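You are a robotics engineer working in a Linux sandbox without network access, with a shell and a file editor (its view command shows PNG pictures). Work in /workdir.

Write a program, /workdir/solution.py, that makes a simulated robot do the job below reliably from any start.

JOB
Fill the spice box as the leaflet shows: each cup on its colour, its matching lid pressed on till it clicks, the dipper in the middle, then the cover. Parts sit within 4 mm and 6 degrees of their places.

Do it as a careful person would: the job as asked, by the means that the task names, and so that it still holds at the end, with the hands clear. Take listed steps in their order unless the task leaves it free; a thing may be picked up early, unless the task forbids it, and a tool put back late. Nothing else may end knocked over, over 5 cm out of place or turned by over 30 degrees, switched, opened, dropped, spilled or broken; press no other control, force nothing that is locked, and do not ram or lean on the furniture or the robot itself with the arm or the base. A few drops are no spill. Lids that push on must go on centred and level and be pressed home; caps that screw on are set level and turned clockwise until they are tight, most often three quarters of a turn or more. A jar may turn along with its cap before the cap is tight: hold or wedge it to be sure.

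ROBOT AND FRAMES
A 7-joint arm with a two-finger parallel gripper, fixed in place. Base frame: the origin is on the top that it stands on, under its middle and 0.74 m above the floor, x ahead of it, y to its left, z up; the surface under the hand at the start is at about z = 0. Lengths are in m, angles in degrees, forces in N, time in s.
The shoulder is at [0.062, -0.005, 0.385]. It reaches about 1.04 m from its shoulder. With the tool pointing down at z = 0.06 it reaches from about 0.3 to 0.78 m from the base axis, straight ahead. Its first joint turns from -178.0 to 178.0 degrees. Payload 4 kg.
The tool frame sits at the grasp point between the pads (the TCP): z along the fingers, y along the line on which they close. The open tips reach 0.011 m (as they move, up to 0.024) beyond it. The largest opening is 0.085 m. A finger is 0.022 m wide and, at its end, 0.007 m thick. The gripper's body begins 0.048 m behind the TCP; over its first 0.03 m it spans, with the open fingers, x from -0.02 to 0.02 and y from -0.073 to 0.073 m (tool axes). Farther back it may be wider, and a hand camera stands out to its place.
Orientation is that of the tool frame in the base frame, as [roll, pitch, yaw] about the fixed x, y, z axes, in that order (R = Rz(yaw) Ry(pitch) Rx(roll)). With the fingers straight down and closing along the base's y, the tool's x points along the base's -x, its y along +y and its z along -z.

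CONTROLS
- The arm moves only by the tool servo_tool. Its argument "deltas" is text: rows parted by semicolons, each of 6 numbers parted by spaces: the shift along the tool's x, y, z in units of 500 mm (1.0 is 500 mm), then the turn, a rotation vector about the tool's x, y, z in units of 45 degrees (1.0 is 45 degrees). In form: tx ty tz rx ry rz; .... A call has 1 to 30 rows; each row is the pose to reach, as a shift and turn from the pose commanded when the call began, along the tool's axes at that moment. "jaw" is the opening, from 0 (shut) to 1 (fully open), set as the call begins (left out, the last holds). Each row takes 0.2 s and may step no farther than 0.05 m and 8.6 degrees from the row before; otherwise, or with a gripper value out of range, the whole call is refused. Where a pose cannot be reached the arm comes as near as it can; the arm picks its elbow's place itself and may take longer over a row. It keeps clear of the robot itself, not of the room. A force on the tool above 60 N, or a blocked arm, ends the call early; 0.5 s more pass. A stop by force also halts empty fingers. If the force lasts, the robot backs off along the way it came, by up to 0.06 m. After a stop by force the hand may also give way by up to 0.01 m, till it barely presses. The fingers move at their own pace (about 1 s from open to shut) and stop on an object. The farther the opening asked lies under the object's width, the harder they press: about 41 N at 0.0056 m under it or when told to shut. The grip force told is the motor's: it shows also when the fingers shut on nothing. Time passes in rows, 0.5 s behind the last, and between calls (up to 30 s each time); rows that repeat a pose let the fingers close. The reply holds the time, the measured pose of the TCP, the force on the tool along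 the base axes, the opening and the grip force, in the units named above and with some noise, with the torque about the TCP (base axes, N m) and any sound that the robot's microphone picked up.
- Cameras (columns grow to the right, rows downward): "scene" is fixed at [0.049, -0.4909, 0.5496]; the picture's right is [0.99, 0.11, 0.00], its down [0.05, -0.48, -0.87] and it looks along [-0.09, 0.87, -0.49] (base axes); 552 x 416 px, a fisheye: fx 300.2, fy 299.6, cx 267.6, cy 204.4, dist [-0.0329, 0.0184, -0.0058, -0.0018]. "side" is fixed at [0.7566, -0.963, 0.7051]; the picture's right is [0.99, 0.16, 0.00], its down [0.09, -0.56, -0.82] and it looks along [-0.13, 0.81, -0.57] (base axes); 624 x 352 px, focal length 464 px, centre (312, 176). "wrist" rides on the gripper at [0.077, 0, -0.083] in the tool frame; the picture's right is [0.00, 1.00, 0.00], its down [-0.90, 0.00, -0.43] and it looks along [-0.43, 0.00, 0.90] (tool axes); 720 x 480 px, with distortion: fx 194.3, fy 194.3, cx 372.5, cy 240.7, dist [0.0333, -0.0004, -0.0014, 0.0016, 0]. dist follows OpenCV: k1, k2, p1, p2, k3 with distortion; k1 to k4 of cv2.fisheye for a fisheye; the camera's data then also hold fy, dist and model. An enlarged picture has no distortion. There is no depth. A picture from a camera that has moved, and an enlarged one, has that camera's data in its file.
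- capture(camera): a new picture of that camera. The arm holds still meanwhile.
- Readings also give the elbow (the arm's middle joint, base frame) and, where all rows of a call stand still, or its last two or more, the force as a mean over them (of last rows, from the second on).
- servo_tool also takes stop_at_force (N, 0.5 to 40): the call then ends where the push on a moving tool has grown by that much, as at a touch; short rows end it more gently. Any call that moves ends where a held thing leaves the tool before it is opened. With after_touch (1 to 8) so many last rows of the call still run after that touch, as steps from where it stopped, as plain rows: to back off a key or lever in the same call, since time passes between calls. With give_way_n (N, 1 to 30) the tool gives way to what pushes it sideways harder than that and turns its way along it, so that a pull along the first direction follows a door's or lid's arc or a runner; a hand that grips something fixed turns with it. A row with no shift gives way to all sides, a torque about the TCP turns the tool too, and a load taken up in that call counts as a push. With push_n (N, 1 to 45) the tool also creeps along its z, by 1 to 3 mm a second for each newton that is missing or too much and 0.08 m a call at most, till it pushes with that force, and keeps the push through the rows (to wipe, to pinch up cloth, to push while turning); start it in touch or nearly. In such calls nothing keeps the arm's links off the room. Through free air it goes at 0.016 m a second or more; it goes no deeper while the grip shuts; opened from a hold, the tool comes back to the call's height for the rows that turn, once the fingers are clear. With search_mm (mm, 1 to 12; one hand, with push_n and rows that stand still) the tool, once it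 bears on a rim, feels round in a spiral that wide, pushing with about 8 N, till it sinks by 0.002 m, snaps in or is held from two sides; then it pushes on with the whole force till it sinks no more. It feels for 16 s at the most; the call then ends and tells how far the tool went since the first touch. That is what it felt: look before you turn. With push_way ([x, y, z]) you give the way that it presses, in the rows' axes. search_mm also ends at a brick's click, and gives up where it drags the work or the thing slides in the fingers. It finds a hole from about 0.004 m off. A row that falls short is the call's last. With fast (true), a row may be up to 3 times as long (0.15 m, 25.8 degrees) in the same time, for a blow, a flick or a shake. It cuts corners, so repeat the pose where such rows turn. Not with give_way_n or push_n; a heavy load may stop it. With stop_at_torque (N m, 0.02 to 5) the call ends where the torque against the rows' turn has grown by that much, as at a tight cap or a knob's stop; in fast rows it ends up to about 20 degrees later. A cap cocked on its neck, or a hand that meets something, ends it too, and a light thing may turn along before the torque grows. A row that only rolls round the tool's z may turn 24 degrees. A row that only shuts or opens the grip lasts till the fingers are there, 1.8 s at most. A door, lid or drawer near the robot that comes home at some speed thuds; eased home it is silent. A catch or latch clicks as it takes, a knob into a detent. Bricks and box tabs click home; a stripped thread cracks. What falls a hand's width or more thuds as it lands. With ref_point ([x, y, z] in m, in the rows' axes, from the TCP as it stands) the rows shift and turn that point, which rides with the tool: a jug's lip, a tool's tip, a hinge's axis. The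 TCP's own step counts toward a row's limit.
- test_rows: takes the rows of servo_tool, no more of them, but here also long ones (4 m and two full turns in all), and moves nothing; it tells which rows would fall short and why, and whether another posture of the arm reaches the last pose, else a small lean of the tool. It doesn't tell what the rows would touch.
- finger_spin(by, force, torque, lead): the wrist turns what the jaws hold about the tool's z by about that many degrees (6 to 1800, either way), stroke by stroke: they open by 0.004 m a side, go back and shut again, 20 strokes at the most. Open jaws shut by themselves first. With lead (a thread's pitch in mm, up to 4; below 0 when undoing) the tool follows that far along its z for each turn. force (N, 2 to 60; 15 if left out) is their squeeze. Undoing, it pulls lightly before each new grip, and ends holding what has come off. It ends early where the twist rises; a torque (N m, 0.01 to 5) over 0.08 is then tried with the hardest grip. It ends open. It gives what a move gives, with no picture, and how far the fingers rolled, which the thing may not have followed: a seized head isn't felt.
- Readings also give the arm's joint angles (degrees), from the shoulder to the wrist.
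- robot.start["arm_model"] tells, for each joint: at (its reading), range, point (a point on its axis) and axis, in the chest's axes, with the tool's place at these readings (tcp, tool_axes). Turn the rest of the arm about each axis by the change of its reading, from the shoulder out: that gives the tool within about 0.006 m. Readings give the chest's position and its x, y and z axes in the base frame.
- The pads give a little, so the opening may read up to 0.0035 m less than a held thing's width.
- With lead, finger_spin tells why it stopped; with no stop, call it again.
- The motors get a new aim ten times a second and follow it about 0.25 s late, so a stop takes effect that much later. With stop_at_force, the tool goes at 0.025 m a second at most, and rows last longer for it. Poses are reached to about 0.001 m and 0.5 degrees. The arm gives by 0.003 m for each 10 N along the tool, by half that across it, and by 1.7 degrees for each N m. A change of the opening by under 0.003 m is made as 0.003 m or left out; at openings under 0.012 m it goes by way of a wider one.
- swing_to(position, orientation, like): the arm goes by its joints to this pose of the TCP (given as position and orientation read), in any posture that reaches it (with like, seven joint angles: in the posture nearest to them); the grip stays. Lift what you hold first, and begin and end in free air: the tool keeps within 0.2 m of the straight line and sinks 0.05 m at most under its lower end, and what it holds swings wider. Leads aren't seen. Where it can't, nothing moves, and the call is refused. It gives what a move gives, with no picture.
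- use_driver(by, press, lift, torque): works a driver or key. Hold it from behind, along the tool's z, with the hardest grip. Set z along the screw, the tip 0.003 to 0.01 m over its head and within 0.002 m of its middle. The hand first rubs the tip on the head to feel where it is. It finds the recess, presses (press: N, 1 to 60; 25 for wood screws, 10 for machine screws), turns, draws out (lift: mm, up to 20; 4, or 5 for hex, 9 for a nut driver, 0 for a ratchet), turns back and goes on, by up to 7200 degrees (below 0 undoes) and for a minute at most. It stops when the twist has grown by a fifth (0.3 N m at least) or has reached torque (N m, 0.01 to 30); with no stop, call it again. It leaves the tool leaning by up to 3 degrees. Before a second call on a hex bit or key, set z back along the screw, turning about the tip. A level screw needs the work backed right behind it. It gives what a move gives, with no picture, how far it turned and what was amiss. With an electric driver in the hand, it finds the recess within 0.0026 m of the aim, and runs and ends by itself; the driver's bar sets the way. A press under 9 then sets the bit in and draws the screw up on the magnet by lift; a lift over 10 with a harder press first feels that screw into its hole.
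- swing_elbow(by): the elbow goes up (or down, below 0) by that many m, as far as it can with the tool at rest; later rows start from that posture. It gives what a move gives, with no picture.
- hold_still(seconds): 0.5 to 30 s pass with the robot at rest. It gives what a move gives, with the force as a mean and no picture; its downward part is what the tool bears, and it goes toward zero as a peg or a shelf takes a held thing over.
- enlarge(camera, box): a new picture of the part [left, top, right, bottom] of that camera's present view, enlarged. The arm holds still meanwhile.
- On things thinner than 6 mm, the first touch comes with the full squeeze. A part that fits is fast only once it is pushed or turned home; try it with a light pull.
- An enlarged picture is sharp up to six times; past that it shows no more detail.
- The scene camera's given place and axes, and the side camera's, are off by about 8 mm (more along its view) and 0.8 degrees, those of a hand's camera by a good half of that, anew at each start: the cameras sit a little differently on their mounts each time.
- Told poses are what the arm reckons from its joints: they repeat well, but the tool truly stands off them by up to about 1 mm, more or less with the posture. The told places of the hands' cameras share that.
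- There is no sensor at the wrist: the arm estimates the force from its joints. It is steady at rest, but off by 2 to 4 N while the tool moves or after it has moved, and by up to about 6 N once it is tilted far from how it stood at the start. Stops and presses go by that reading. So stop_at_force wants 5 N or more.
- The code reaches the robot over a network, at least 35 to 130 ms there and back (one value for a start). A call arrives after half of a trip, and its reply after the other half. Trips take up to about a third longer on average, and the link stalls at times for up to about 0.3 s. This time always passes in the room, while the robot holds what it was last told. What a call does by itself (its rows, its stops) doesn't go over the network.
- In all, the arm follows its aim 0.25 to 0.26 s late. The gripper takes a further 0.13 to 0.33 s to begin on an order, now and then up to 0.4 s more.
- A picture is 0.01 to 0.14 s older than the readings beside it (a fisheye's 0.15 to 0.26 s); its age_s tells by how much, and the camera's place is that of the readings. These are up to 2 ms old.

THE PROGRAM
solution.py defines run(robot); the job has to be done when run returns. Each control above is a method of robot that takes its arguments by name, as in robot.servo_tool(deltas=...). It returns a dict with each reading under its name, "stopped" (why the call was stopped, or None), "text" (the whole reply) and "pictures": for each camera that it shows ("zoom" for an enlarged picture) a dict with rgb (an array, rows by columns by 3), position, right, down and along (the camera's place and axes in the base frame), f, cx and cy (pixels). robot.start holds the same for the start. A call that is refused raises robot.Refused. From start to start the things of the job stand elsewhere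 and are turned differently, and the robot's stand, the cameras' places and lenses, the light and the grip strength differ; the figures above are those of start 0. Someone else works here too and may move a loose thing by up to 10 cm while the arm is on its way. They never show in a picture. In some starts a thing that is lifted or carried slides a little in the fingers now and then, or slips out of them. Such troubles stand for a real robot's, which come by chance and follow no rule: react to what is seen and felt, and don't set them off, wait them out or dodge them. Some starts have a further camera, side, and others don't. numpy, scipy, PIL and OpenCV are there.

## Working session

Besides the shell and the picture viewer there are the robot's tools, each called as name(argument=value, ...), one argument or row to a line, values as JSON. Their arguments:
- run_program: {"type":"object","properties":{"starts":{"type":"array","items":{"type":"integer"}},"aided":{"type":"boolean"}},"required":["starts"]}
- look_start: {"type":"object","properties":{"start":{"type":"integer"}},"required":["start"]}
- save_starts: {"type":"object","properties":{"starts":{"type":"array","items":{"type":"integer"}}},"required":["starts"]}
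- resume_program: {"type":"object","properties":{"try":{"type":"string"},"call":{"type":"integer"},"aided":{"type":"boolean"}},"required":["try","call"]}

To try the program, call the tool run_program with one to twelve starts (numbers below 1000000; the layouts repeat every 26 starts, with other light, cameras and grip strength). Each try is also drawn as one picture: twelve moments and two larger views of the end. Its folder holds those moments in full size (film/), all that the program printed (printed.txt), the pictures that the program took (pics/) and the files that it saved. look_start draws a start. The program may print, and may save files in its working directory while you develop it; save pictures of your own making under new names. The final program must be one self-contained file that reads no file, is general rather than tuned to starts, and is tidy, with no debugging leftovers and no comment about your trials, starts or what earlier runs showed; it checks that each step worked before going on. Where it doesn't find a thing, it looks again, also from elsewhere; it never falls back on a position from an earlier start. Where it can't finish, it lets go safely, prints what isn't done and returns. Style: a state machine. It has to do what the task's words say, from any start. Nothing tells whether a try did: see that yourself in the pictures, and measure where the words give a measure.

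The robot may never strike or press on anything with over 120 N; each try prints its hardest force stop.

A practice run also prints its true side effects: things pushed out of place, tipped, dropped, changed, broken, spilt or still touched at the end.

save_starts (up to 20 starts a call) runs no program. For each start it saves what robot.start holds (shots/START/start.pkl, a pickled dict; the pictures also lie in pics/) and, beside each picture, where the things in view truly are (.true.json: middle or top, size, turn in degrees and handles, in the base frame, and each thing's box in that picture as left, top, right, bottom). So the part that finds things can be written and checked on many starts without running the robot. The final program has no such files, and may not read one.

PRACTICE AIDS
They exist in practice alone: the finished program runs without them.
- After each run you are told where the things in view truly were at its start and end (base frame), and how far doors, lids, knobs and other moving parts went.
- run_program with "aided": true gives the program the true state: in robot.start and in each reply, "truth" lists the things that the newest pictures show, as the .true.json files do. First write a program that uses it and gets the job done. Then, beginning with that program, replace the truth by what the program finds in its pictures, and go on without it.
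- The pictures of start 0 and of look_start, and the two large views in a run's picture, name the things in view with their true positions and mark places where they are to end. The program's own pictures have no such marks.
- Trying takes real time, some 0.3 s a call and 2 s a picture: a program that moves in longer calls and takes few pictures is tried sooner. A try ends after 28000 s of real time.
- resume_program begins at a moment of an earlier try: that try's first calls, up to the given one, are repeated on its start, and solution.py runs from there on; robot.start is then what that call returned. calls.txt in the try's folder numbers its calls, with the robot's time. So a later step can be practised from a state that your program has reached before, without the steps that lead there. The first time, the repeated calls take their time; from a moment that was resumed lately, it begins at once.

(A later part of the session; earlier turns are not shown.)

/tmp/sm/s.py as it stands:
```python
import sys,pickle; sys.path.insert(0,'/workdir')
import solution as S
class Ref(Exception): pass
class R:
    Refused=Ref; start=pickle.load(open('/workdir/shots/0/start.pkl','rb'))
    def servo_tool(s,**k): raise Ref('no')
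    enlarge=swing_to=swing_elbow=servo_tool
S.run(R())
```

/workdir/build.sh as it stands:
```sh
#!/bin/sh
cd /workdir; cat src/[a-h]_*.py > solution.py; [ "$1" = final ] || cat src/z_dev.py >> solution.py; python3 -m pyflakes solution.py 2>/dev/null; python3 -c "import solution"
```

View /workdir/runs/034_start45/film.png

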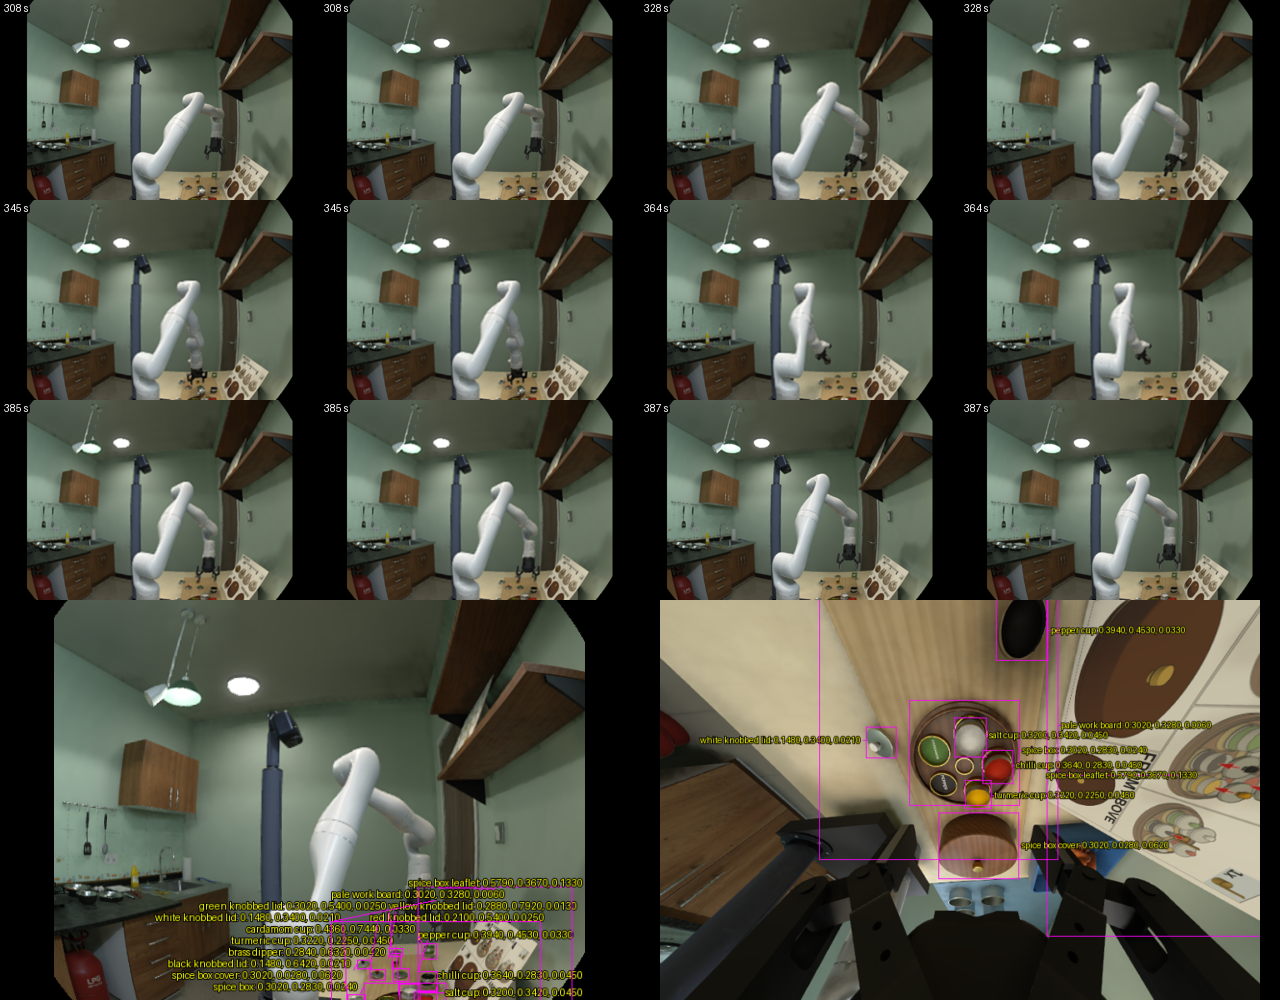

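```bash
cd /workdir; rm -f resume.txt only.txt; ./build.sh final; awk 'length>120' solution.py | wc -l; wc -l solution.py; cat src/a_base.py src/b_arm.py
```

```text
0
1974 solution.py
"""Fill the spice box: five cups, five lids, the dipper and the cover, in that order.

All that is known of the room comes from the hand camera. Each thing is found by fitting a model
of its edges to enlarged pictures, and is measured anew before it is gripped, while it is held and
after it is let go. A state machine (class Job) takes the steps one by one and checks each.

Lengths are in m and angles in degrees unless said otherwise. A pose is a 4 x 4 matrix. A thing's
own frame has its origin in the middle of its foot and its z along its axis.
"""
import itertools
from contextlib import suppress
from dataclasses import dataclass, replace
from functools import cached_property

import cv2
import numpy as np
from scipy.ndimage import maximum_filter
from scipy.optimize import least_squares, linear_sum_assignment
from scipy.spatial.transform import Rotation

UP = np.array([0.0, 0.0, 1.0])


# ---------------------------------------------------------------------------------------------
# Poses
# ---------------------------------------------------------------------------------------------

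def norm(v, keepdims=False):
    return np.sqrt(np.sum(np.square(v), axis=-1, keepdims=keepdims))


def unit(v):
    return v / np.maximum(norm(v, keepdims=True), 1e-12)


def wrap(angle):
    return (angle + 180.0) % 360.0 - 180.0


def heading(angle):
    """The level unit vector(s) at this bearing."""
    angle = np.radians(angle)
    return np.stack([np.cos(angle), np.sin(angle), np.zeros_like(angle)], axis=-1)


def bearing(v):
    return np.degrees(np.arctan2(v[..., 1], v[..., 0]))


def angle_between(a, b):
    return np.degrees(np.arccos(np.clip(np.sum(unit(a) * unit(b), axis=-1), -1.0, 1.0)))


def frame(origin=(0.0, 0.0, 0.0), axes=np.eye(3)):
    """The pose(s) with this origin and these axes (as columns)."""
    origin = np.asarray(origin, float)
    pose = np.zeros(np.broadcast_shapes(origin.shape[:-1], axes.shape[:-2]) + (4, 4))
    pose[..., :3, :3], pose[..., :3, 3], pose[..., 3, 3] = axes, origin, 1.0
    return pose


def turn(vector):
    """The pose(s) turned by this rotation vector, in degrees."""
    vector = np.array(vector, float)
    axes = Rotation.from_rotvec(vector.reshape(-1, 3), degrees=True).as_matrix()
    return frame(axes=axes.reshape(vector.shape[:-1] + (3, 3)))


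def spin(angle):
    return turn(np.multiply.outer(angle, UP))


def pitch(angle):
    return turn(np.multiply.outer(angle, [0.0, 1.0, 0.0]))


def turn_of(pose):
    """The rotation vector of a pose, in degrees."""
    return Rotation.from_matrix(pose[..., :3, :3]).as_rotvec(degrees=True)


def origin(pose):
    return pose[..., :3, 3]


def axis(pose):
    return pose[..., :3, 2]


def tilt(pose):
    return angle_between(axis(pose), UP)


def inverse(pose):
    return np.linalg.inv(pose)


def shifted(pose, by):
    return frame(origin(pose) + by, pose[..., :3, :3])


def raised(pose, by):
    return shifted(pose, np.multiply.outer(by, UP))


def carry(pose, points):
    """Points given in the frame of the pose(s), in the frame that the pose is given in."""
    return points @ np.swapaxes(pose[..., :3, :3], -1, -2) + origin(pose)[..., None, :]


def swing(start, end):
    """The rotation vector that takes one direction to another by the shortest way."""
    return unit(np.cross(start, end)) * angle_between(start, end)[..., None]


def twinned(pose, like):
    """The pose of a round thing, spun about its axis so as to lie nearest to another."""
    return frame(origin(pose), (turn(swing(axis(like), axis(pose))) @ like)[:3, :3])


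def grid(*ranges):
    return np.array(list(itertools.product(*ranges)), float)


def around(reach, step):
    """Even steps from -reach to reach, zero among them."""
    count = int(round(reach / step))
    return np.arange(-count, count + 1) * step


# ---------------------------------------------------------------------------------------------
# The arm and the hand
# ---------------------------------------------------------------------------------------------

SHOULDER = np.array([0.06, 0.0, 0.385])
UPPER_ARM, FOREARM, HAND_LENGTH = 0.421, 0.314, 0.31
WRIST_SPAN = (0.252, 0.724)       # from the shoulder to the wrist, a little inside the joints' ranges
MAX_TWIST, MAX_BEND, MAX_LEAN = 160.0, 112.0, 58.0
FULL_OPENING = 0.085
GIVE = 0.0003                     # the arm gives by this much for each N along the tool
FINGERS_DOWN = turn([180.0, 0.0, 0.0])


def hand_pose(position, yaw, lean=0.0):
    """The tool with its camera toward yaw and its fingers leaning that way by lean."""
    return shifted(spin(yaw) @ FINGERS_DOWN @ pitch(lean), position)


def wrist_of(tool):
    return origin(tool) - HAND_LENGTH * axis(tool) - SHOULDER


def yaw_and_lean(tool):
    """Split the tool's attitude into a yaw and a lean (a rotation vector in the yawed frame)."""
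    lean = swing(-UP, axis(tool))
    yaw = bearing((turn(-lean) @ tool)[..., :3, 0])
    return yaw, np.einsum('...ij,...j->...i', spin(-yaw)[..., :3, :3], lean)


def twist_of(tool):
    """How far the camera's side of the hand is turned from facing away from the robot."""
    return wrap(yaw_and_lean(tool)[0] - bearing(wrist_of(tool)))


def arm_slack(tool):
    """By how much the arm reaches the pose(s), in m; 1 degree counts as 2 mm. Below 0 it doesn't."""
    wrist = wrist_of(tool)
    span = norm(wrist)
    at_wrist = np.arccos(np.clip((FOREARM ** 2 + span ** 2 - UPPER_ARM ** 2) / (2 * FOREARM * span), -1, 1))
    slope = np.arcsin(wrist[..., 2] / span) - at_wrist
    forearm = heading(bearing(wrist)) * np.cos(slope)[..., None] + np.multiply.outer(np.sin(slope), UP)
    return np.minimum.reduce([span - WRIST_SPAN[0], WRIST_SPAN[1] - span,
                              0.002 * (MAX_BEND - angle_between(forearm, axis(tool)))])


def fingertip(opening):
    """How far the tips reach beyond the TCP: they swing on links as the jaws close."""
    return np.sqrt(0.0572 ** 2 - (opening / 2 - 0.005) ** 2) - 0.0325


def hand_blocks(opening):
    """The fingers and the palm as convex blocks in the tool frame: (half width, outline in y, z)."""
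    pad, tip = opening / 2, fingertip(opening)
    finger = [(0.011, [(pad, tip), (pad + 0.007, tip), (pad + 0.007, tip - 0.038), (pad, tip - 0.038)]),
              (0.008, [(pad + 0.007, tip - 0.008), (pad + 0.012, tip - 0.018), (pad + 0.016, tip - 0.04),
                       (pad + 0.007, tip - 0.04)]),
              (0.0195, [(pad + 0.002, tip - 0.046), (pad + 0.016, tip - 0.043), (pad + 0.03, tip - 0.054),
                        (0.052 + pad / 2, -0.062), (0.04, -0.1), (0.006, -0.07)])]
    blocks = [(half, np.array(outline) * [side, 1]) for half, outline in finger for side in (-1, 1)]
    return blocks + [(0.03, np.array([(-0.035, -0.06), (0.035, -0.06), (0.035, -0.07), (-0.035, -0.07)]))]


def hand_points(opening):
    """Points on the skin of the hand, its cameras and the wrist, in the tool frame."""
    points = []
    for half, outline in hand_blocks(opening):
        for a, b in zip(outline, np.roll(outline, -1, axis=0)):
            edge = np.linspace(a, b, 1 + int(norm(b - a) / 0.012), endpoint=False)
            points += [(x, y, z) for y, z in edge for x in (-half, 0.0, half)]
    points += list(grid([0.055, 0.08, 0.105], [-0.03, 0.0, 0.03], [-0.07, -0.12]))
    points += list(grid([0.085], [-0.05, 0.0, 0.05], [-0.15, -0.2]))
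    points += [0.048 * heading(a) - z * UP for a in range(0, 360, 45) for z in (0.1, 0.16, 0.23, 0.31)]
    return np.array(points)


class Trouble(Exception):
    """A step did not work."""


class Arm:
    """Moves the tool through poses in the base frame and keeps the latest readings."""

    STEP, TURN, ROWS = 0.045, 8.0, 20

    def __init__(self, robot):
        self.robot, self.reply, self.heard = robot, robot.start, ''
        self.aim, self.fell_short = self.pose, False

    @property
    def pose(self):
        axes = Rotation.from_euler('xyz', self.reply['orientation'], degrees=True).as_matrix()
        return frame(self.reply['position'], axes)

    @property
    def opening(self):
        return self.reply['opening']

    @property
    def joints(self):
        return self.reply['joint angles']

    @property
    def cramped(self):
        """Whether the joints have run into their ends, or are apt to because the wrist has flipped over."""
        joints = self.joints
        return self.fell_short or abs(joints[4]) + 0.4 * abs(joints[2]) * (joints[5] < 0) > 110

    @property
    def twist(self):
        """The twist of the hand; near half a turn, the wrist joints tell which way round it got there."""
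        twist, joints = twist_of(self.aim), self.joints
        if abs(twist) > 135 and twist * (joints[6] + joints[4] * np.cos(np.radians(joints[5]))) < 0:
            twist -= np.sign(twist) * 360
        return twist

    def _send(self, poses, **options):
        steps = inverse(self.aim) @ np.array(poses)
        rows = np.hstack([origin(steps) / 0.5, turn_of(steps) / 45.0])
        deltas = '; '.join(' '.join(f'{value:.6f}' for value in row) for row in rows)
        self.reply = self.robot.servo_tool(deltas=deltas, **options)
        self.heard += ' '.join(line for line in self.reply['text'].splitlines() if line.startswith('heard'))
        self.aim = self.pose if self.reply['stopped'] else poses[-1]
        return not self.reply['stopped']

    def follow(self, path, step=STEP, opening=None, **options):
        """Go through these poses on straight lines, a step a row. False if the move was stopped."""
        poses, last = [], self.aim
        for goal in path:
            way = inverse(last) @ goal
            count = int(max(norm(origin(way)) / step, norm(turn_of(way)) / self.TURN)) + 1
            poses += [last @ shifted(turn(part * turn_of(way)), part * origin(way))
                      for part in np.arange(1, count + 1) / count]
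            last = goal
        poses.append(last)
        if opening is not None:
            options['jaw'] = float(min(opening / FULL_OPENING, 1.0))
        calls = np.array_split(np.array(poses), (len(poses) - 1) // self.ROWS + 1)
        return all(self._send(rows, **options) for rows in calls)

    def go(self, *path, step=STEP, opening=None):
        """Move through free air, and make up for a small miss."""
        for way in (path, path[-1:]):
            if not self.follow(way, step, opening):
                raise Trouble(f'the arm was stopped on its way ({self.reply["stopped"]})')
            miss = inverse(self.aim) @ self.pose
            size = max(norm(origin(miss)) / 0.002, norm(turn_of(miss)) / 1.5)
            if size < 1:
                self.aim = self.aim @ shifted(turn(turn_of(miss) / 3), origin(miss) / 3)
                return
            self.aim = self.pose
            if size > 5:
                break
        if size > 2:
            self.fell_short = True
            raise Trouble('the arm fell short of its goal')

    def raise_elbow(self):
        self.reply = self.robot.swing_elbow(by=0.4)

    def tools_at(self, postures):
        """The tool's poses with the joints at these angles."""
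        model, links = self.robot.start['arm_model'], frame(self.reply['chest position'])
        changes = np.vstack([self.joints, postures]) - model['at']
        for change, point, way in zip(changes.T, np.array(model['point']), model['axis']):
            links = links @ frame(point) @ turn(np.outer(change, way)) @ frame(-point)
        return links[1:] @ inverse(links[0]) @ self.pose

    def way_to_plain(self, lift):
        """Postures, in small steps, that lead to the plain one after the shoulder has lifted by that much."""
        stations = np.array([self.joints, self.joints, [bearing(wrist_of(self.pose)), 10, 0, 105, 0, 45, 0]])
        stations[1, 1] -= lift
        return np.vstack([np.linspace(a, b, 2 + int(np.abs(b - a).max() / 12))[1:]
                          for a, b in zip(stations, stations[1:])])

    def take(self, postures):
        """Go by the joints through these postures, leaving out any that the arm refuses."""
        for joints, tool in zip(postures, self.tools_at(postures)):
            orientation = Rotation.from_matrix(tool[:3, :3]).as_euler('xyz', degrees=True).tolist()
            with suppress(self.robot.Refused):
                self.reply = self.robot.swing_to(position=origin(tool).tolist(), orientation=orientation,
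                                                 like=joints.tolist())
                self.aim, self.fell_short = self.pose, False
                if self.reply['stopped']:
                    raise Trouble(f'the arm was stopped on its way ({self.reply["stopped"]})')

    def feel(self, goal, force, step=0.002):
        """Move slowly toward the goal. True if the push grew by that force on the way."""
        return not self.follow([goal], step, stop_at_force=force)

    def feel_round(self, force, reach):
        """Bear down with that force, and feel round in a spiral for a way to sink."""
        self._send([self.aim] * 2, push_n=force, search_mm=1000 * reach, push_way=list(-self.aim[2, :3]))
        self.aim = self.pose

    def grips(self, width):
        """Whether the jaws rest on something of this width."""
        return max(width - 0.004, 0.001) < self.opening < width + 0.0025

    def jaws(self, opening):
        """Drive the fingers to this opening and wait till they rest."""
        self._send([self.aim], jaw=float(np.clip(opening / FULL_OPENING, 0.0, 1.0)))
```

```bash
cd /workdir; cat src/c_eye.py src/g_plan.py
```

```text
# ---------------------------------------------------------------------------------------------
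# The hand camera
# ---------------------------------------------------------------------------------------------

def sample(image, pixels):
    """The image's values at these pixels (an array of any shape, by 2); 0 outside it."""
    flat = np.ascontiguousarray(pixels, np.float32).reshape(-1, 2)
    padded = np.vstack([flat, np.zeros((1024 - len(flat) % 1024, 2), np.float32)]).reshape(-1, 1024, 2)
    values = cv2.remap(image, padded, None, cv2.INTER_LINEAR, borderMode=cv2.BORDER_CONSTANT)
    return values.reshape((-1,) + image.shape[2:])[:len(flat)].reshape(pixels.shape[:-1] + image.shape[2:])


class Shot:
    """An enlarged picture, which has no distortion, and where it was taken from."""

    def __init__(self, eye, picture, tool, opening, covers=()):
        self.eye, self.picture, self.tool, self.opening, self.covers = eye, picture, tool, opening, list(covers)
        self.rgb, self.f, self.centre = picture['rgb'], picture['f'], np.array([picture['cx'], picture['cy']])
        self.novelty, self._fields, self._line_fields = np.ones(self.rgb.shape[:2], np.float32), {}, {}

    def without(self, things):
        """The same picture, but for where these things cover it."""
        bodies = [carry(thing.pose, body) for thing in things for body in thing.shape.bodies]
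        return Shot(self.eye, self.picture, self.tool, self.opening, self.covers + bodies)

    def besides(self, things):
        """The same picture, but for the edges that these things account for."""
        shot, known = self.without([]), np.zeros_like(self.edges)
        for thing in things:
            pixels, normals, shows = (part[0] for part in thing.shape.project(thing.pose[None], self))
            apart = norm(pixels - np.roll(pixels, 1, 0), keepdims=True)
            dash = 0.6 * np.minimum(apart, np.roll(apart, -1, 0)) * normals[:, ::-1] * [1, -1]
            for index in np.flatnonzero((shows > 0.1) & (norm(pixels) < 1500) & (norm(dash) < 100)):
                (x, y), ends = normals[index].tolist(), np.rint(pixels[index] + [dash[index], -dash[index]])
                cv2.line(known, *ends.astype(int).tolist(), (x * x - y * y, 2 * x * y),
                         1 + int(0.004 * self.scale(thing.middle)))
        shot.novelty = np.clip(1.7 - 2 * np.sum(known * unit(self.edges), -1), 0.0, 1.0)
        return shot

    @property
    def pose(self):
        return self.tool @ self.eye.mount

    def pixels(self, points, pose=None):
        pose = self.pose if pose is None else pose
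        seen = (points - origin(pose)) @ pose[:3, :3]
        return seen[..., :2] / np.maximum(seen[..., 2:], 1e-3) * self.f + self.centre

    def rays(self, pixels):
        flat = (np.asarray(pixels, float) - self.centre) / self.f
        return unit(np.concatenate([flat, np.ones_like(flat[..., :1])], axis=-1) @ self.pose[:3, :3].T)

    def scale(self, point):
        """Pixels a metre at this point."""
        return self.f / max((point - origin(self.pose)) @ axis(self.pose), 0.02)

    def frames(self, points):
        pixels = self.pixels(points)
        return np.all((pixels >= 0) & (pixels < self.rgb.shape[1::-1]), axis=-1)

    def shows(self, points):
        return self.frames(points) & (sample(self.clear, self.pixels(points)) > 0.99)

    @cached_property
    def clear(self):
        """1 where the picture is not covered by the hand or by other things."""
        mask = np.ones(self.rgb.shape[:2], np.uint8)
        blocks = hand_blocks(self.opening) + [(0.022, grid([-0.2, 0.2], [-0.04, -0.08]))]
        hand = [carry(self.tool, np.array([(x, y, z) for y, z in outline for x in (-half, half)]))
                for half, outline in blocks]
        for body in hand + self.covers:
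            ahead = body[(body - origin(self.pose)) @ axis(self.pose) > 0.005]
            if len(ahead) > 0.5 * len(body):
                cv2.fillConvexPoly(mask, cv2.convexHull(self.pixels(ahead).astype(np.int32)), 0)
        margin = int(self.f * (0.008 if self.eye.calibrated else 0.045))
        mask = cv2.erode(mask, np.ones((2 * margin + 1,) * 2, np.uint8))
        mask[:3], mask[-3:], mask[:, :3], mask[:, -3:] = 0, 0, 0, 0
        return mask.astype(np.float32)

    @cached_property
    def smooth(self):
        """The picture with its grain smoothed and its shadows brightened."""
        return cv2.GaussianBlur(np.sqrt(255.0 * (self.rgb.astype(np.float32) + 8.0)), (0, 0), 1.0)

    @cached_property
    def slopes(self):
        """For each pixel, the squared slope of colour, and its direction as a doubled angle (cos, sin) times that."""
        dx, dy = (cv2.Sobel(self.smooth, cv2.CV_32F, *order, scale=1 / 8) for order in ((1, 0), (0, 1)))
        xx, yy, xy = (dx * dx).sum(-1), (dy * dy).sum(-1), (dx * dy).sum(-1)
        return xx + yy, np.dstack([xx - yy, 2 * xy])

    @cached_property
    def edges(self):
        """For each pixel, an edge's direction as a doubled angle, faded where it is faint."""
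        steep, way = self.slopes
        return way * (self.clear * self.novelty / (steep + self.faint ** 2))[..., None]

    @cached_property
    def lines(self):
        """The edges thinned to lines, in one layer for each of twelve directions."""
        steep, way = self.slopes
        angle = np.arctan2(way[..., 1], way[..., 0]) / 2
        pixels, across = np.dstack(np.indices(steep.shape)[::-1]), np.dstack([np.cos(angle), np.sin(angle)])
        crest = steep >= np.maximum(sample(steep, pixels + across), sample(steep, pixels - across))
        strength = crest * self.clear * self.novelty * steep / (steep + (1.8 * self.faint) ** 2)
        return [strength * np.clip(np.cos(2 * angle - k * np.pi / 6) / 0.3 - 2, 0.0, 1.0) for k in range(12)]

    @cached_property
    def faint(self):
        """The slope of colour, a pixel, from which on an edge counts."""
        slope = norm(np.diff(self.smooth[::4], axis=1))
        return float(1.2 + 2.0 * np.median(slope))

    @cached_property
    def brightness(self):
        return np.percentile(self.rgb[::4, ::4].max(-1), 70)

    def tints(self, points):
        """The colours at these points: red and blue against green, and brightness, all as logarithms."""
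        red, green, blue = np.moveaxis(np.log(sample(self.rgb, self.pixels(points)) + 10.0), -1, 0)
        bright = np.maximum(np.maximum(red, green), blue) - np.log(self.brightness + 10.0)
        return np.stack([red - green, blue - green, bright], axis=-1)

    def edge_field(self, blur):
        """The edges spread over about that many pixels."""
        level = int(round(np.log2(max(blur, 0.7)) * 2))
        if level not in self._fields:
            blur = 2 ** (level / 2)
            self._fields[level] = cv2.GaussianBlur(self.edges, (0, 0), blur) * float(np.hypot(1, blur / 1.6))
        return self._fields[level]

    def line_field(self, blur):
        """The layers of lines, each line widened by about that many pixels."""
        reach = max(int(round(0.8 * blur)), 1)
        if reach not in self._line_fields:
            brush = cv2.getStructuringElement(cv2.MORPH_ELLIPSE, (2 * reach + 1,) * 2)
            self._line_fields[reach] = np.array([cv2.GaussianBlur(cv2.dilate(layer, brush), (0, 0), reach / 2)
                                                 for layer in self.lines])
        return self._line_fields[reach]


class Eye:
    """The hand camera; mount is its pose in the tool frame."""

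    def __init__(self, arm):
        self.arm, self.lens = arm, arm.robot.start['pictures']['wrist']
        axes = Rotation.from_matrix(np.column_stack([self.lens[way] for way in ('right', 'down', 'along')]))
        self.mount = self.told_mount = inverse(arm.pose) @ frame(self.lens['position'], axes.as_matrix())
        self.calibrated = False

    def enlarge(self, box):
        reply = self.arm.robot.enlarge(camera='wrist', box=[int(edge) for edge in box])
        return Shot(self, reply['pictures']['zoom'], self.arm.pose, self.arm.opening)

    def look(self, point, radius):
        """A picture that holds the ball of this radius round the point."""
        seen = carry(inverse(self.arm.pose @ self.mount), point + radius * np.vstack([np.eye(3), -np.eye(3)]))
        flat = seen[:, :2] / np.maximum(seen[:, 2:], 0.02)
        flat *= 1 + self.lens['dist'][0] * np.minimum(norm(flat, keepdims=True), 2.0) ** 2
        pixels = flat * self.lens['f'] + [self.lens['cx'], self.lens['cy']]
        size = np.array(self.lens['rgb'].shape[1::-1])
        half = np.minimum(max(0.55 * np.ptp(pixels, axis=0).max(), size[0] / 12) * np.array([1.0, 0.85]), size / 2)
        middle = np.clip((pixels.min(0) + pixels.max(0)) / 2, half, size - half)
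        return self.enlarge([*(middle - half), *(middle + half)])


# ---------------------------------------------------------------------------------------------
# Grasps
# ---------------------------------------------------------------------------------------------

STAND_OFF = 0.07                  # the hand comes to a thing, and leaves it, along this much of its z
WIDE, LOOSE = 0.018, 0.011        # the jaws open by this much more than a thing's width to take it, to leave it
SNUG = 0.006                      # and to take it in a tight spot, where the fingers may brush its neighbours
LEAST_OPENING = 0.0125            # the jaws go to a narrower one by way of a wider one


@dataclass(eq=False)
class Grasp:
    tool: np.ndarray              # the tool's pose in the thing's frame
    width: float
    cost: float
    play: float                   # WIDE or SNUG

    @property
    def opening(self):
        return max(self.width + self.play, LEAST_OPENING)

    def moved(self, change):
        return replace(self, tool=change @ self.tool)


def grasps(spot, width, yaws, leans, lowest=None, depth=0.005, cost=0.0, play=WIDE):
    """Grasps with the tips this deep beyond the spot, or else with no corner of them under the lowest height."""
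    found = []
    for yaw, lean in grid(yaws, leans):
        sine, cosine = np.sin(np.radians(abs(lean))), np.cos(np.radians(lean))
        depth = depth if lowest is None else (spot[2] - lowest - 0.011 * sine) / cosine
        found.append(Grasp(hand_pose(spot, yaw, lean) @ frame((depth - fingertip(width)) * UP), width, cost, play))
    return found


ALL_ROUND = np.arange(0, 360, 15)
GRASPS = {
    CUP: grasps([0.0, 0.0, 0.03], 0.05, ALL_ROUND, around(54, 6), lowest=0.017)
    + grasps([0.0, 0.0, 0.021], 0.05, ALL_ROUND, 180 + around(120, 6), cost=1.0)
    + [grasp.moved(shifted(pitch(90.0), 0.021 * UP))            # end to end, as it lies
       for grasp in grasps(np.zeros(3), 0.042, (90, 270), around(42, 6), depth=-0.01, cost=3.0)],
    LID: grasps([0.0, 0.0, 0.021], 0.016, ALL_ROUND, around(42, 6), lowest=0.0122)
    + grasps([0.0, 0.0, 0.005], 0.055, ALL_ROUND, 180 + around(96, 6), cost=3.0)
    + [grasp.moved(shifted(pitch(90.0), 0.0045 * UP))           # by its faces, as it stands on edge
       for grasp in grasps(np.zeros(3), 0.009, (90, 270), around(30, 10), depth=-0.018, cost=4.0)]
    + [grasp.moved(spin(side)) for side in np.arange(0, 360, 6)                # by its skirt, from below
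       for grasp in grasps([0.0, 0.026, 0.001], 0.0035, (0, 180), [180], cost=5.0, play=SNUG)],
    COVER: grasps([0.0, 0.0, 0.092], 0.026, ALL_ROUND, around(36, 6), lowest=0.078),
    DIPPER: grasps([HANDLE_OFFSET, 0.0, 0.053], 0.002, (90, 270), around(36, 6), lowest=0.042)
    + grasps([HANDLE_OFFSET, 0.0, 0.053], 0.008, (0, 180), around(36, 6), lowest=0.042, cost=3.0)
    + grasps([0.0, 0.0, 0.016], 0.028, ALL_ROUND, around(180, 6), cost=1.0)
    + grasps([HANDLE_OFFSET, 0.0, 0.056], 0.002, (90, 270), around(48, 6), cost=1.0, play=SNUG)
    + grasps([HANDLE_OFFSET, 0.0, 0.056], 0.008, (0, 180), around(48, 6), cost=4.0, play=SNUG),
}


def backed(tools, by=STAND_OFF):
    return tools @ frame(-by * UP)


def handling_cost(room, thing, tools, grasp, lifted):
    """What it costs to have the hand at these poses, to come and go along its z, and to lift from there."""
    cost = np.maximum.reduce([strain(tools), strain(backed(tools)), strain(raised(tools, lifted))])
    within = np.flatnonzero(np.isfinite(cost))
    near, points = tools[within], hand_points(grasp.opening)
    both, brush = np.vstack([points, hand_points(grasp.width)]), 0.002 * (grasp.play == SNUG)
    fingers, body = both[both[:, 2] > -0.065], points[points[:, 2] <= -0.065]
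    tight = np.minimum(room.clearance(near, fingers, thing), room.clearance(near, body, thing) / 7)
    above = np.minimum(*(room.clearance(poses, points, thing) for poses in (raised(near, 0.008), backed(near, 0.04))))
    cost[within] += crowding(above + 2 * brush, 0.003) + crowding(5 * (tight + brush), 0.006)
    return cost


def landing(room, thing, grasp, goals, start):
    """The easiest of the goals for the thing in this grasp, and its cost."""
    tools = goals @ grasp.tool
    lifted = max(room.carrying_height(thing) - goals[0, 2, 3], 0.02)
    cost = handling_cost(room, thing, tools, replace(grasp, play=LOOSE), lifted) + travel(start, tools)
    return goals[np.argmin(cost)], cost.min()


def choose_grasp(room, thing, goals, start, shunned, play):
    """The best grasp that takes the thing from where it is to one of the goals; None if there is none."""
    level = spin(bearing(thing.pose[2, :3]) if tilt(thing.pose) > UPRIGHT else 0.0)     # puts the pads side by side
    options = [replace(grasp.moved(level) if grasp.width > 0.008 else grasp, play=play)
               for grasp in GRASPS[thing.shape] if play <= grasp.play]
    picks = thing.pose @ np.array([grasp.tool for grasp in options])
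    widths, costs = np.array([(grasp.width, grasp.cost) for grasp in options]).T
    lifted = room.carrying_height(thing) - thing.pose[2, 3]
    for width, grasp in {grasp.width: grasp for grasp in options}.items():
        costs[widths == width] += handling_cost(room, thing, picks[widths == width], grasp, lifted)
    costs += travel(start, picks)
    for tool in shunned:
        costs += 4 * np.exp(-(norm(turn_of(inverse(tool) @ picks)) / 25.0) ** 2)
    best, least = None, np.inf
    for index in np.argsort(costs):
        if costs[index] >= least:
            break
        total = costs[index] + landing(room, thing, options[index], goals, picks[index])[1]
        if total < least:
            best, least = options[index], total
    return best


def free_spots(room, thing, reaches):
    """Places on the board with room all round, about this far from the shoulder."""
    half = BOARD_HALF - np.clip(thing.shape.solids[0][0] + 0.01, 0.05, 0.1)
    places = carry(room.board.pose, grid(around(half[0], 0.02), around(half[1], 0.01), [BOARD_TOP]))
    gap = np.min([norm((places - origin(other.pose))[:, :2]) - other.shape.solids[0][0]
                  for other in room.known(but=thing)], axis=0)
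    gap = np.minimum(gap, room.fixed_gap(places + 0.1 * UP)) - thing.shape.solids[0][0]
    cost = np.abs(norm((places - SHOULDER)[:, :2]) - np.array(reaches)[:, None]) / 0.05 + 8 * np.exp(-gap / 0.05)
    return places[np.argmin(cost, axis=1)]


def destinations(room, thing):
    """Sets of goals for the thing, the best first: its place, and then stopovers for a new grasp."""
    def stopovers(pose, reaches, turns):
        places = free_spots(room, thing, reaches)
        return shifted(spin(np.add.outer(bearing(places - SHOULDER), turns)) @ pose, places[:, None]).reshape(-1, 4, 4)

    def leaning(lean):              # with its foot along x, and resting on the level
        pose = pitch(tilt(thing.pose) - lean) @ spin(-bearing(-axis(thing.pose))) @ shifted(thing.pose, -thing.middle)
        return raised(pose, -carry(pose, thing.shape.skin)[:, 2].min())

    rolls = spin(ALL_ROUND if thing.shape.round else np.zeros(1))
    yield room.place_of(thing) @ rolls
    if thing.shape is DIPPER:       # standing so, its handle can be taken from either side
        yield stopovers(frame(), [0.45], np.append(around(30, 15), 180 + around(30, 15)))
    yield stopovers(frame(), [0.34, 0.42, 0.5], ALL_ROUND)
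    if tilt(thing.pose) > 35:       # a lid settles flat by itself from a lean; all else lies best with its foot outward
        ways = [(48, 0.5, ALL_ROUND[::2]), (90, 0.56, around(30, 15)), (90, 0.5, ALL_ROUND[::2]),
                (tilt(thing.pose), 0.45, ALL_ROUND[::2])]
        for lean, reach, turns in ways if thing.shape is LID else ways[1:]:
            yield (stopovers(leaning(lean), [reach], turns)[:, None] @ rolls).reshape(-1, 4, 4)


def plan_grasp(room, thing, start, shunned):
    """The grasp for the first of the thing's destinations that has one; None if none has."""
    found = (choose_grasp(room, thing, goals, start, shunned, play)
             for play in (WIDE, SNUG) for goals in destinations(room, thing))
    return next((grasp for grasp in found if grasp is not None), None)


def plan_landing(room, thing, grasp, start, aside=False):
    """The goal for the thing in this grasp, and whether that is only a stopover."""
    for rank, goals in enumerate(destinations(room, thing)):
        goal, cost = landing(room, thing, grasp, goals, start)
        if np.isfinite(cost) and (rank or not aside):
            return goal, rank > 0
    raise Trouble('there is no way to set it down')
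```

```bash
cd /workdir; ls /tmp/sm 2>/dev/null; (cd /tmp/sm && timeout 200 python3 s.py | tail -2); grep -n "open(\|pickle\|truth\|import os" solution.py; cp solution.py solution_035.py; rm -rf src_035; cp -r src src_035; cat chk.py
```

```text
events.pkl
log.txt
s.py
box: no
Not done: yellow cup, red cup, white cup, green cup, black cup, yellow lid, red lid, white lid, green lid, black lid, dipper, cover.
import sys,numpy as np
# start, box x y yaw, red, yellow, black, green, white (x y each), dipper x y yaw, cover x y   [mm]
for l in sys.stdin:
    v=[float(x) for x in l.split()]
    if not v: continue
    s,b,yaw=int(v[0]),np.array(v[1:3]),v[3]
    e=[np.linalg.norm(np.array(v[4+2*i:6+2*i])-b-62*np.array([np.cos(np.radians(yaw+a)),np.sin(np.radians(yaw+a))])) for i,a in enumerate((90,18,306,234,162))]
    print(s,'cups max %.1f dipper %.1f mm %.0f deg cover %.1f'%(max(e),np.linalg.norm(v[14:16]-b),(v[16]-yaw+180)%360-180,np.linalg.norm(v[17:19]-b)))
```

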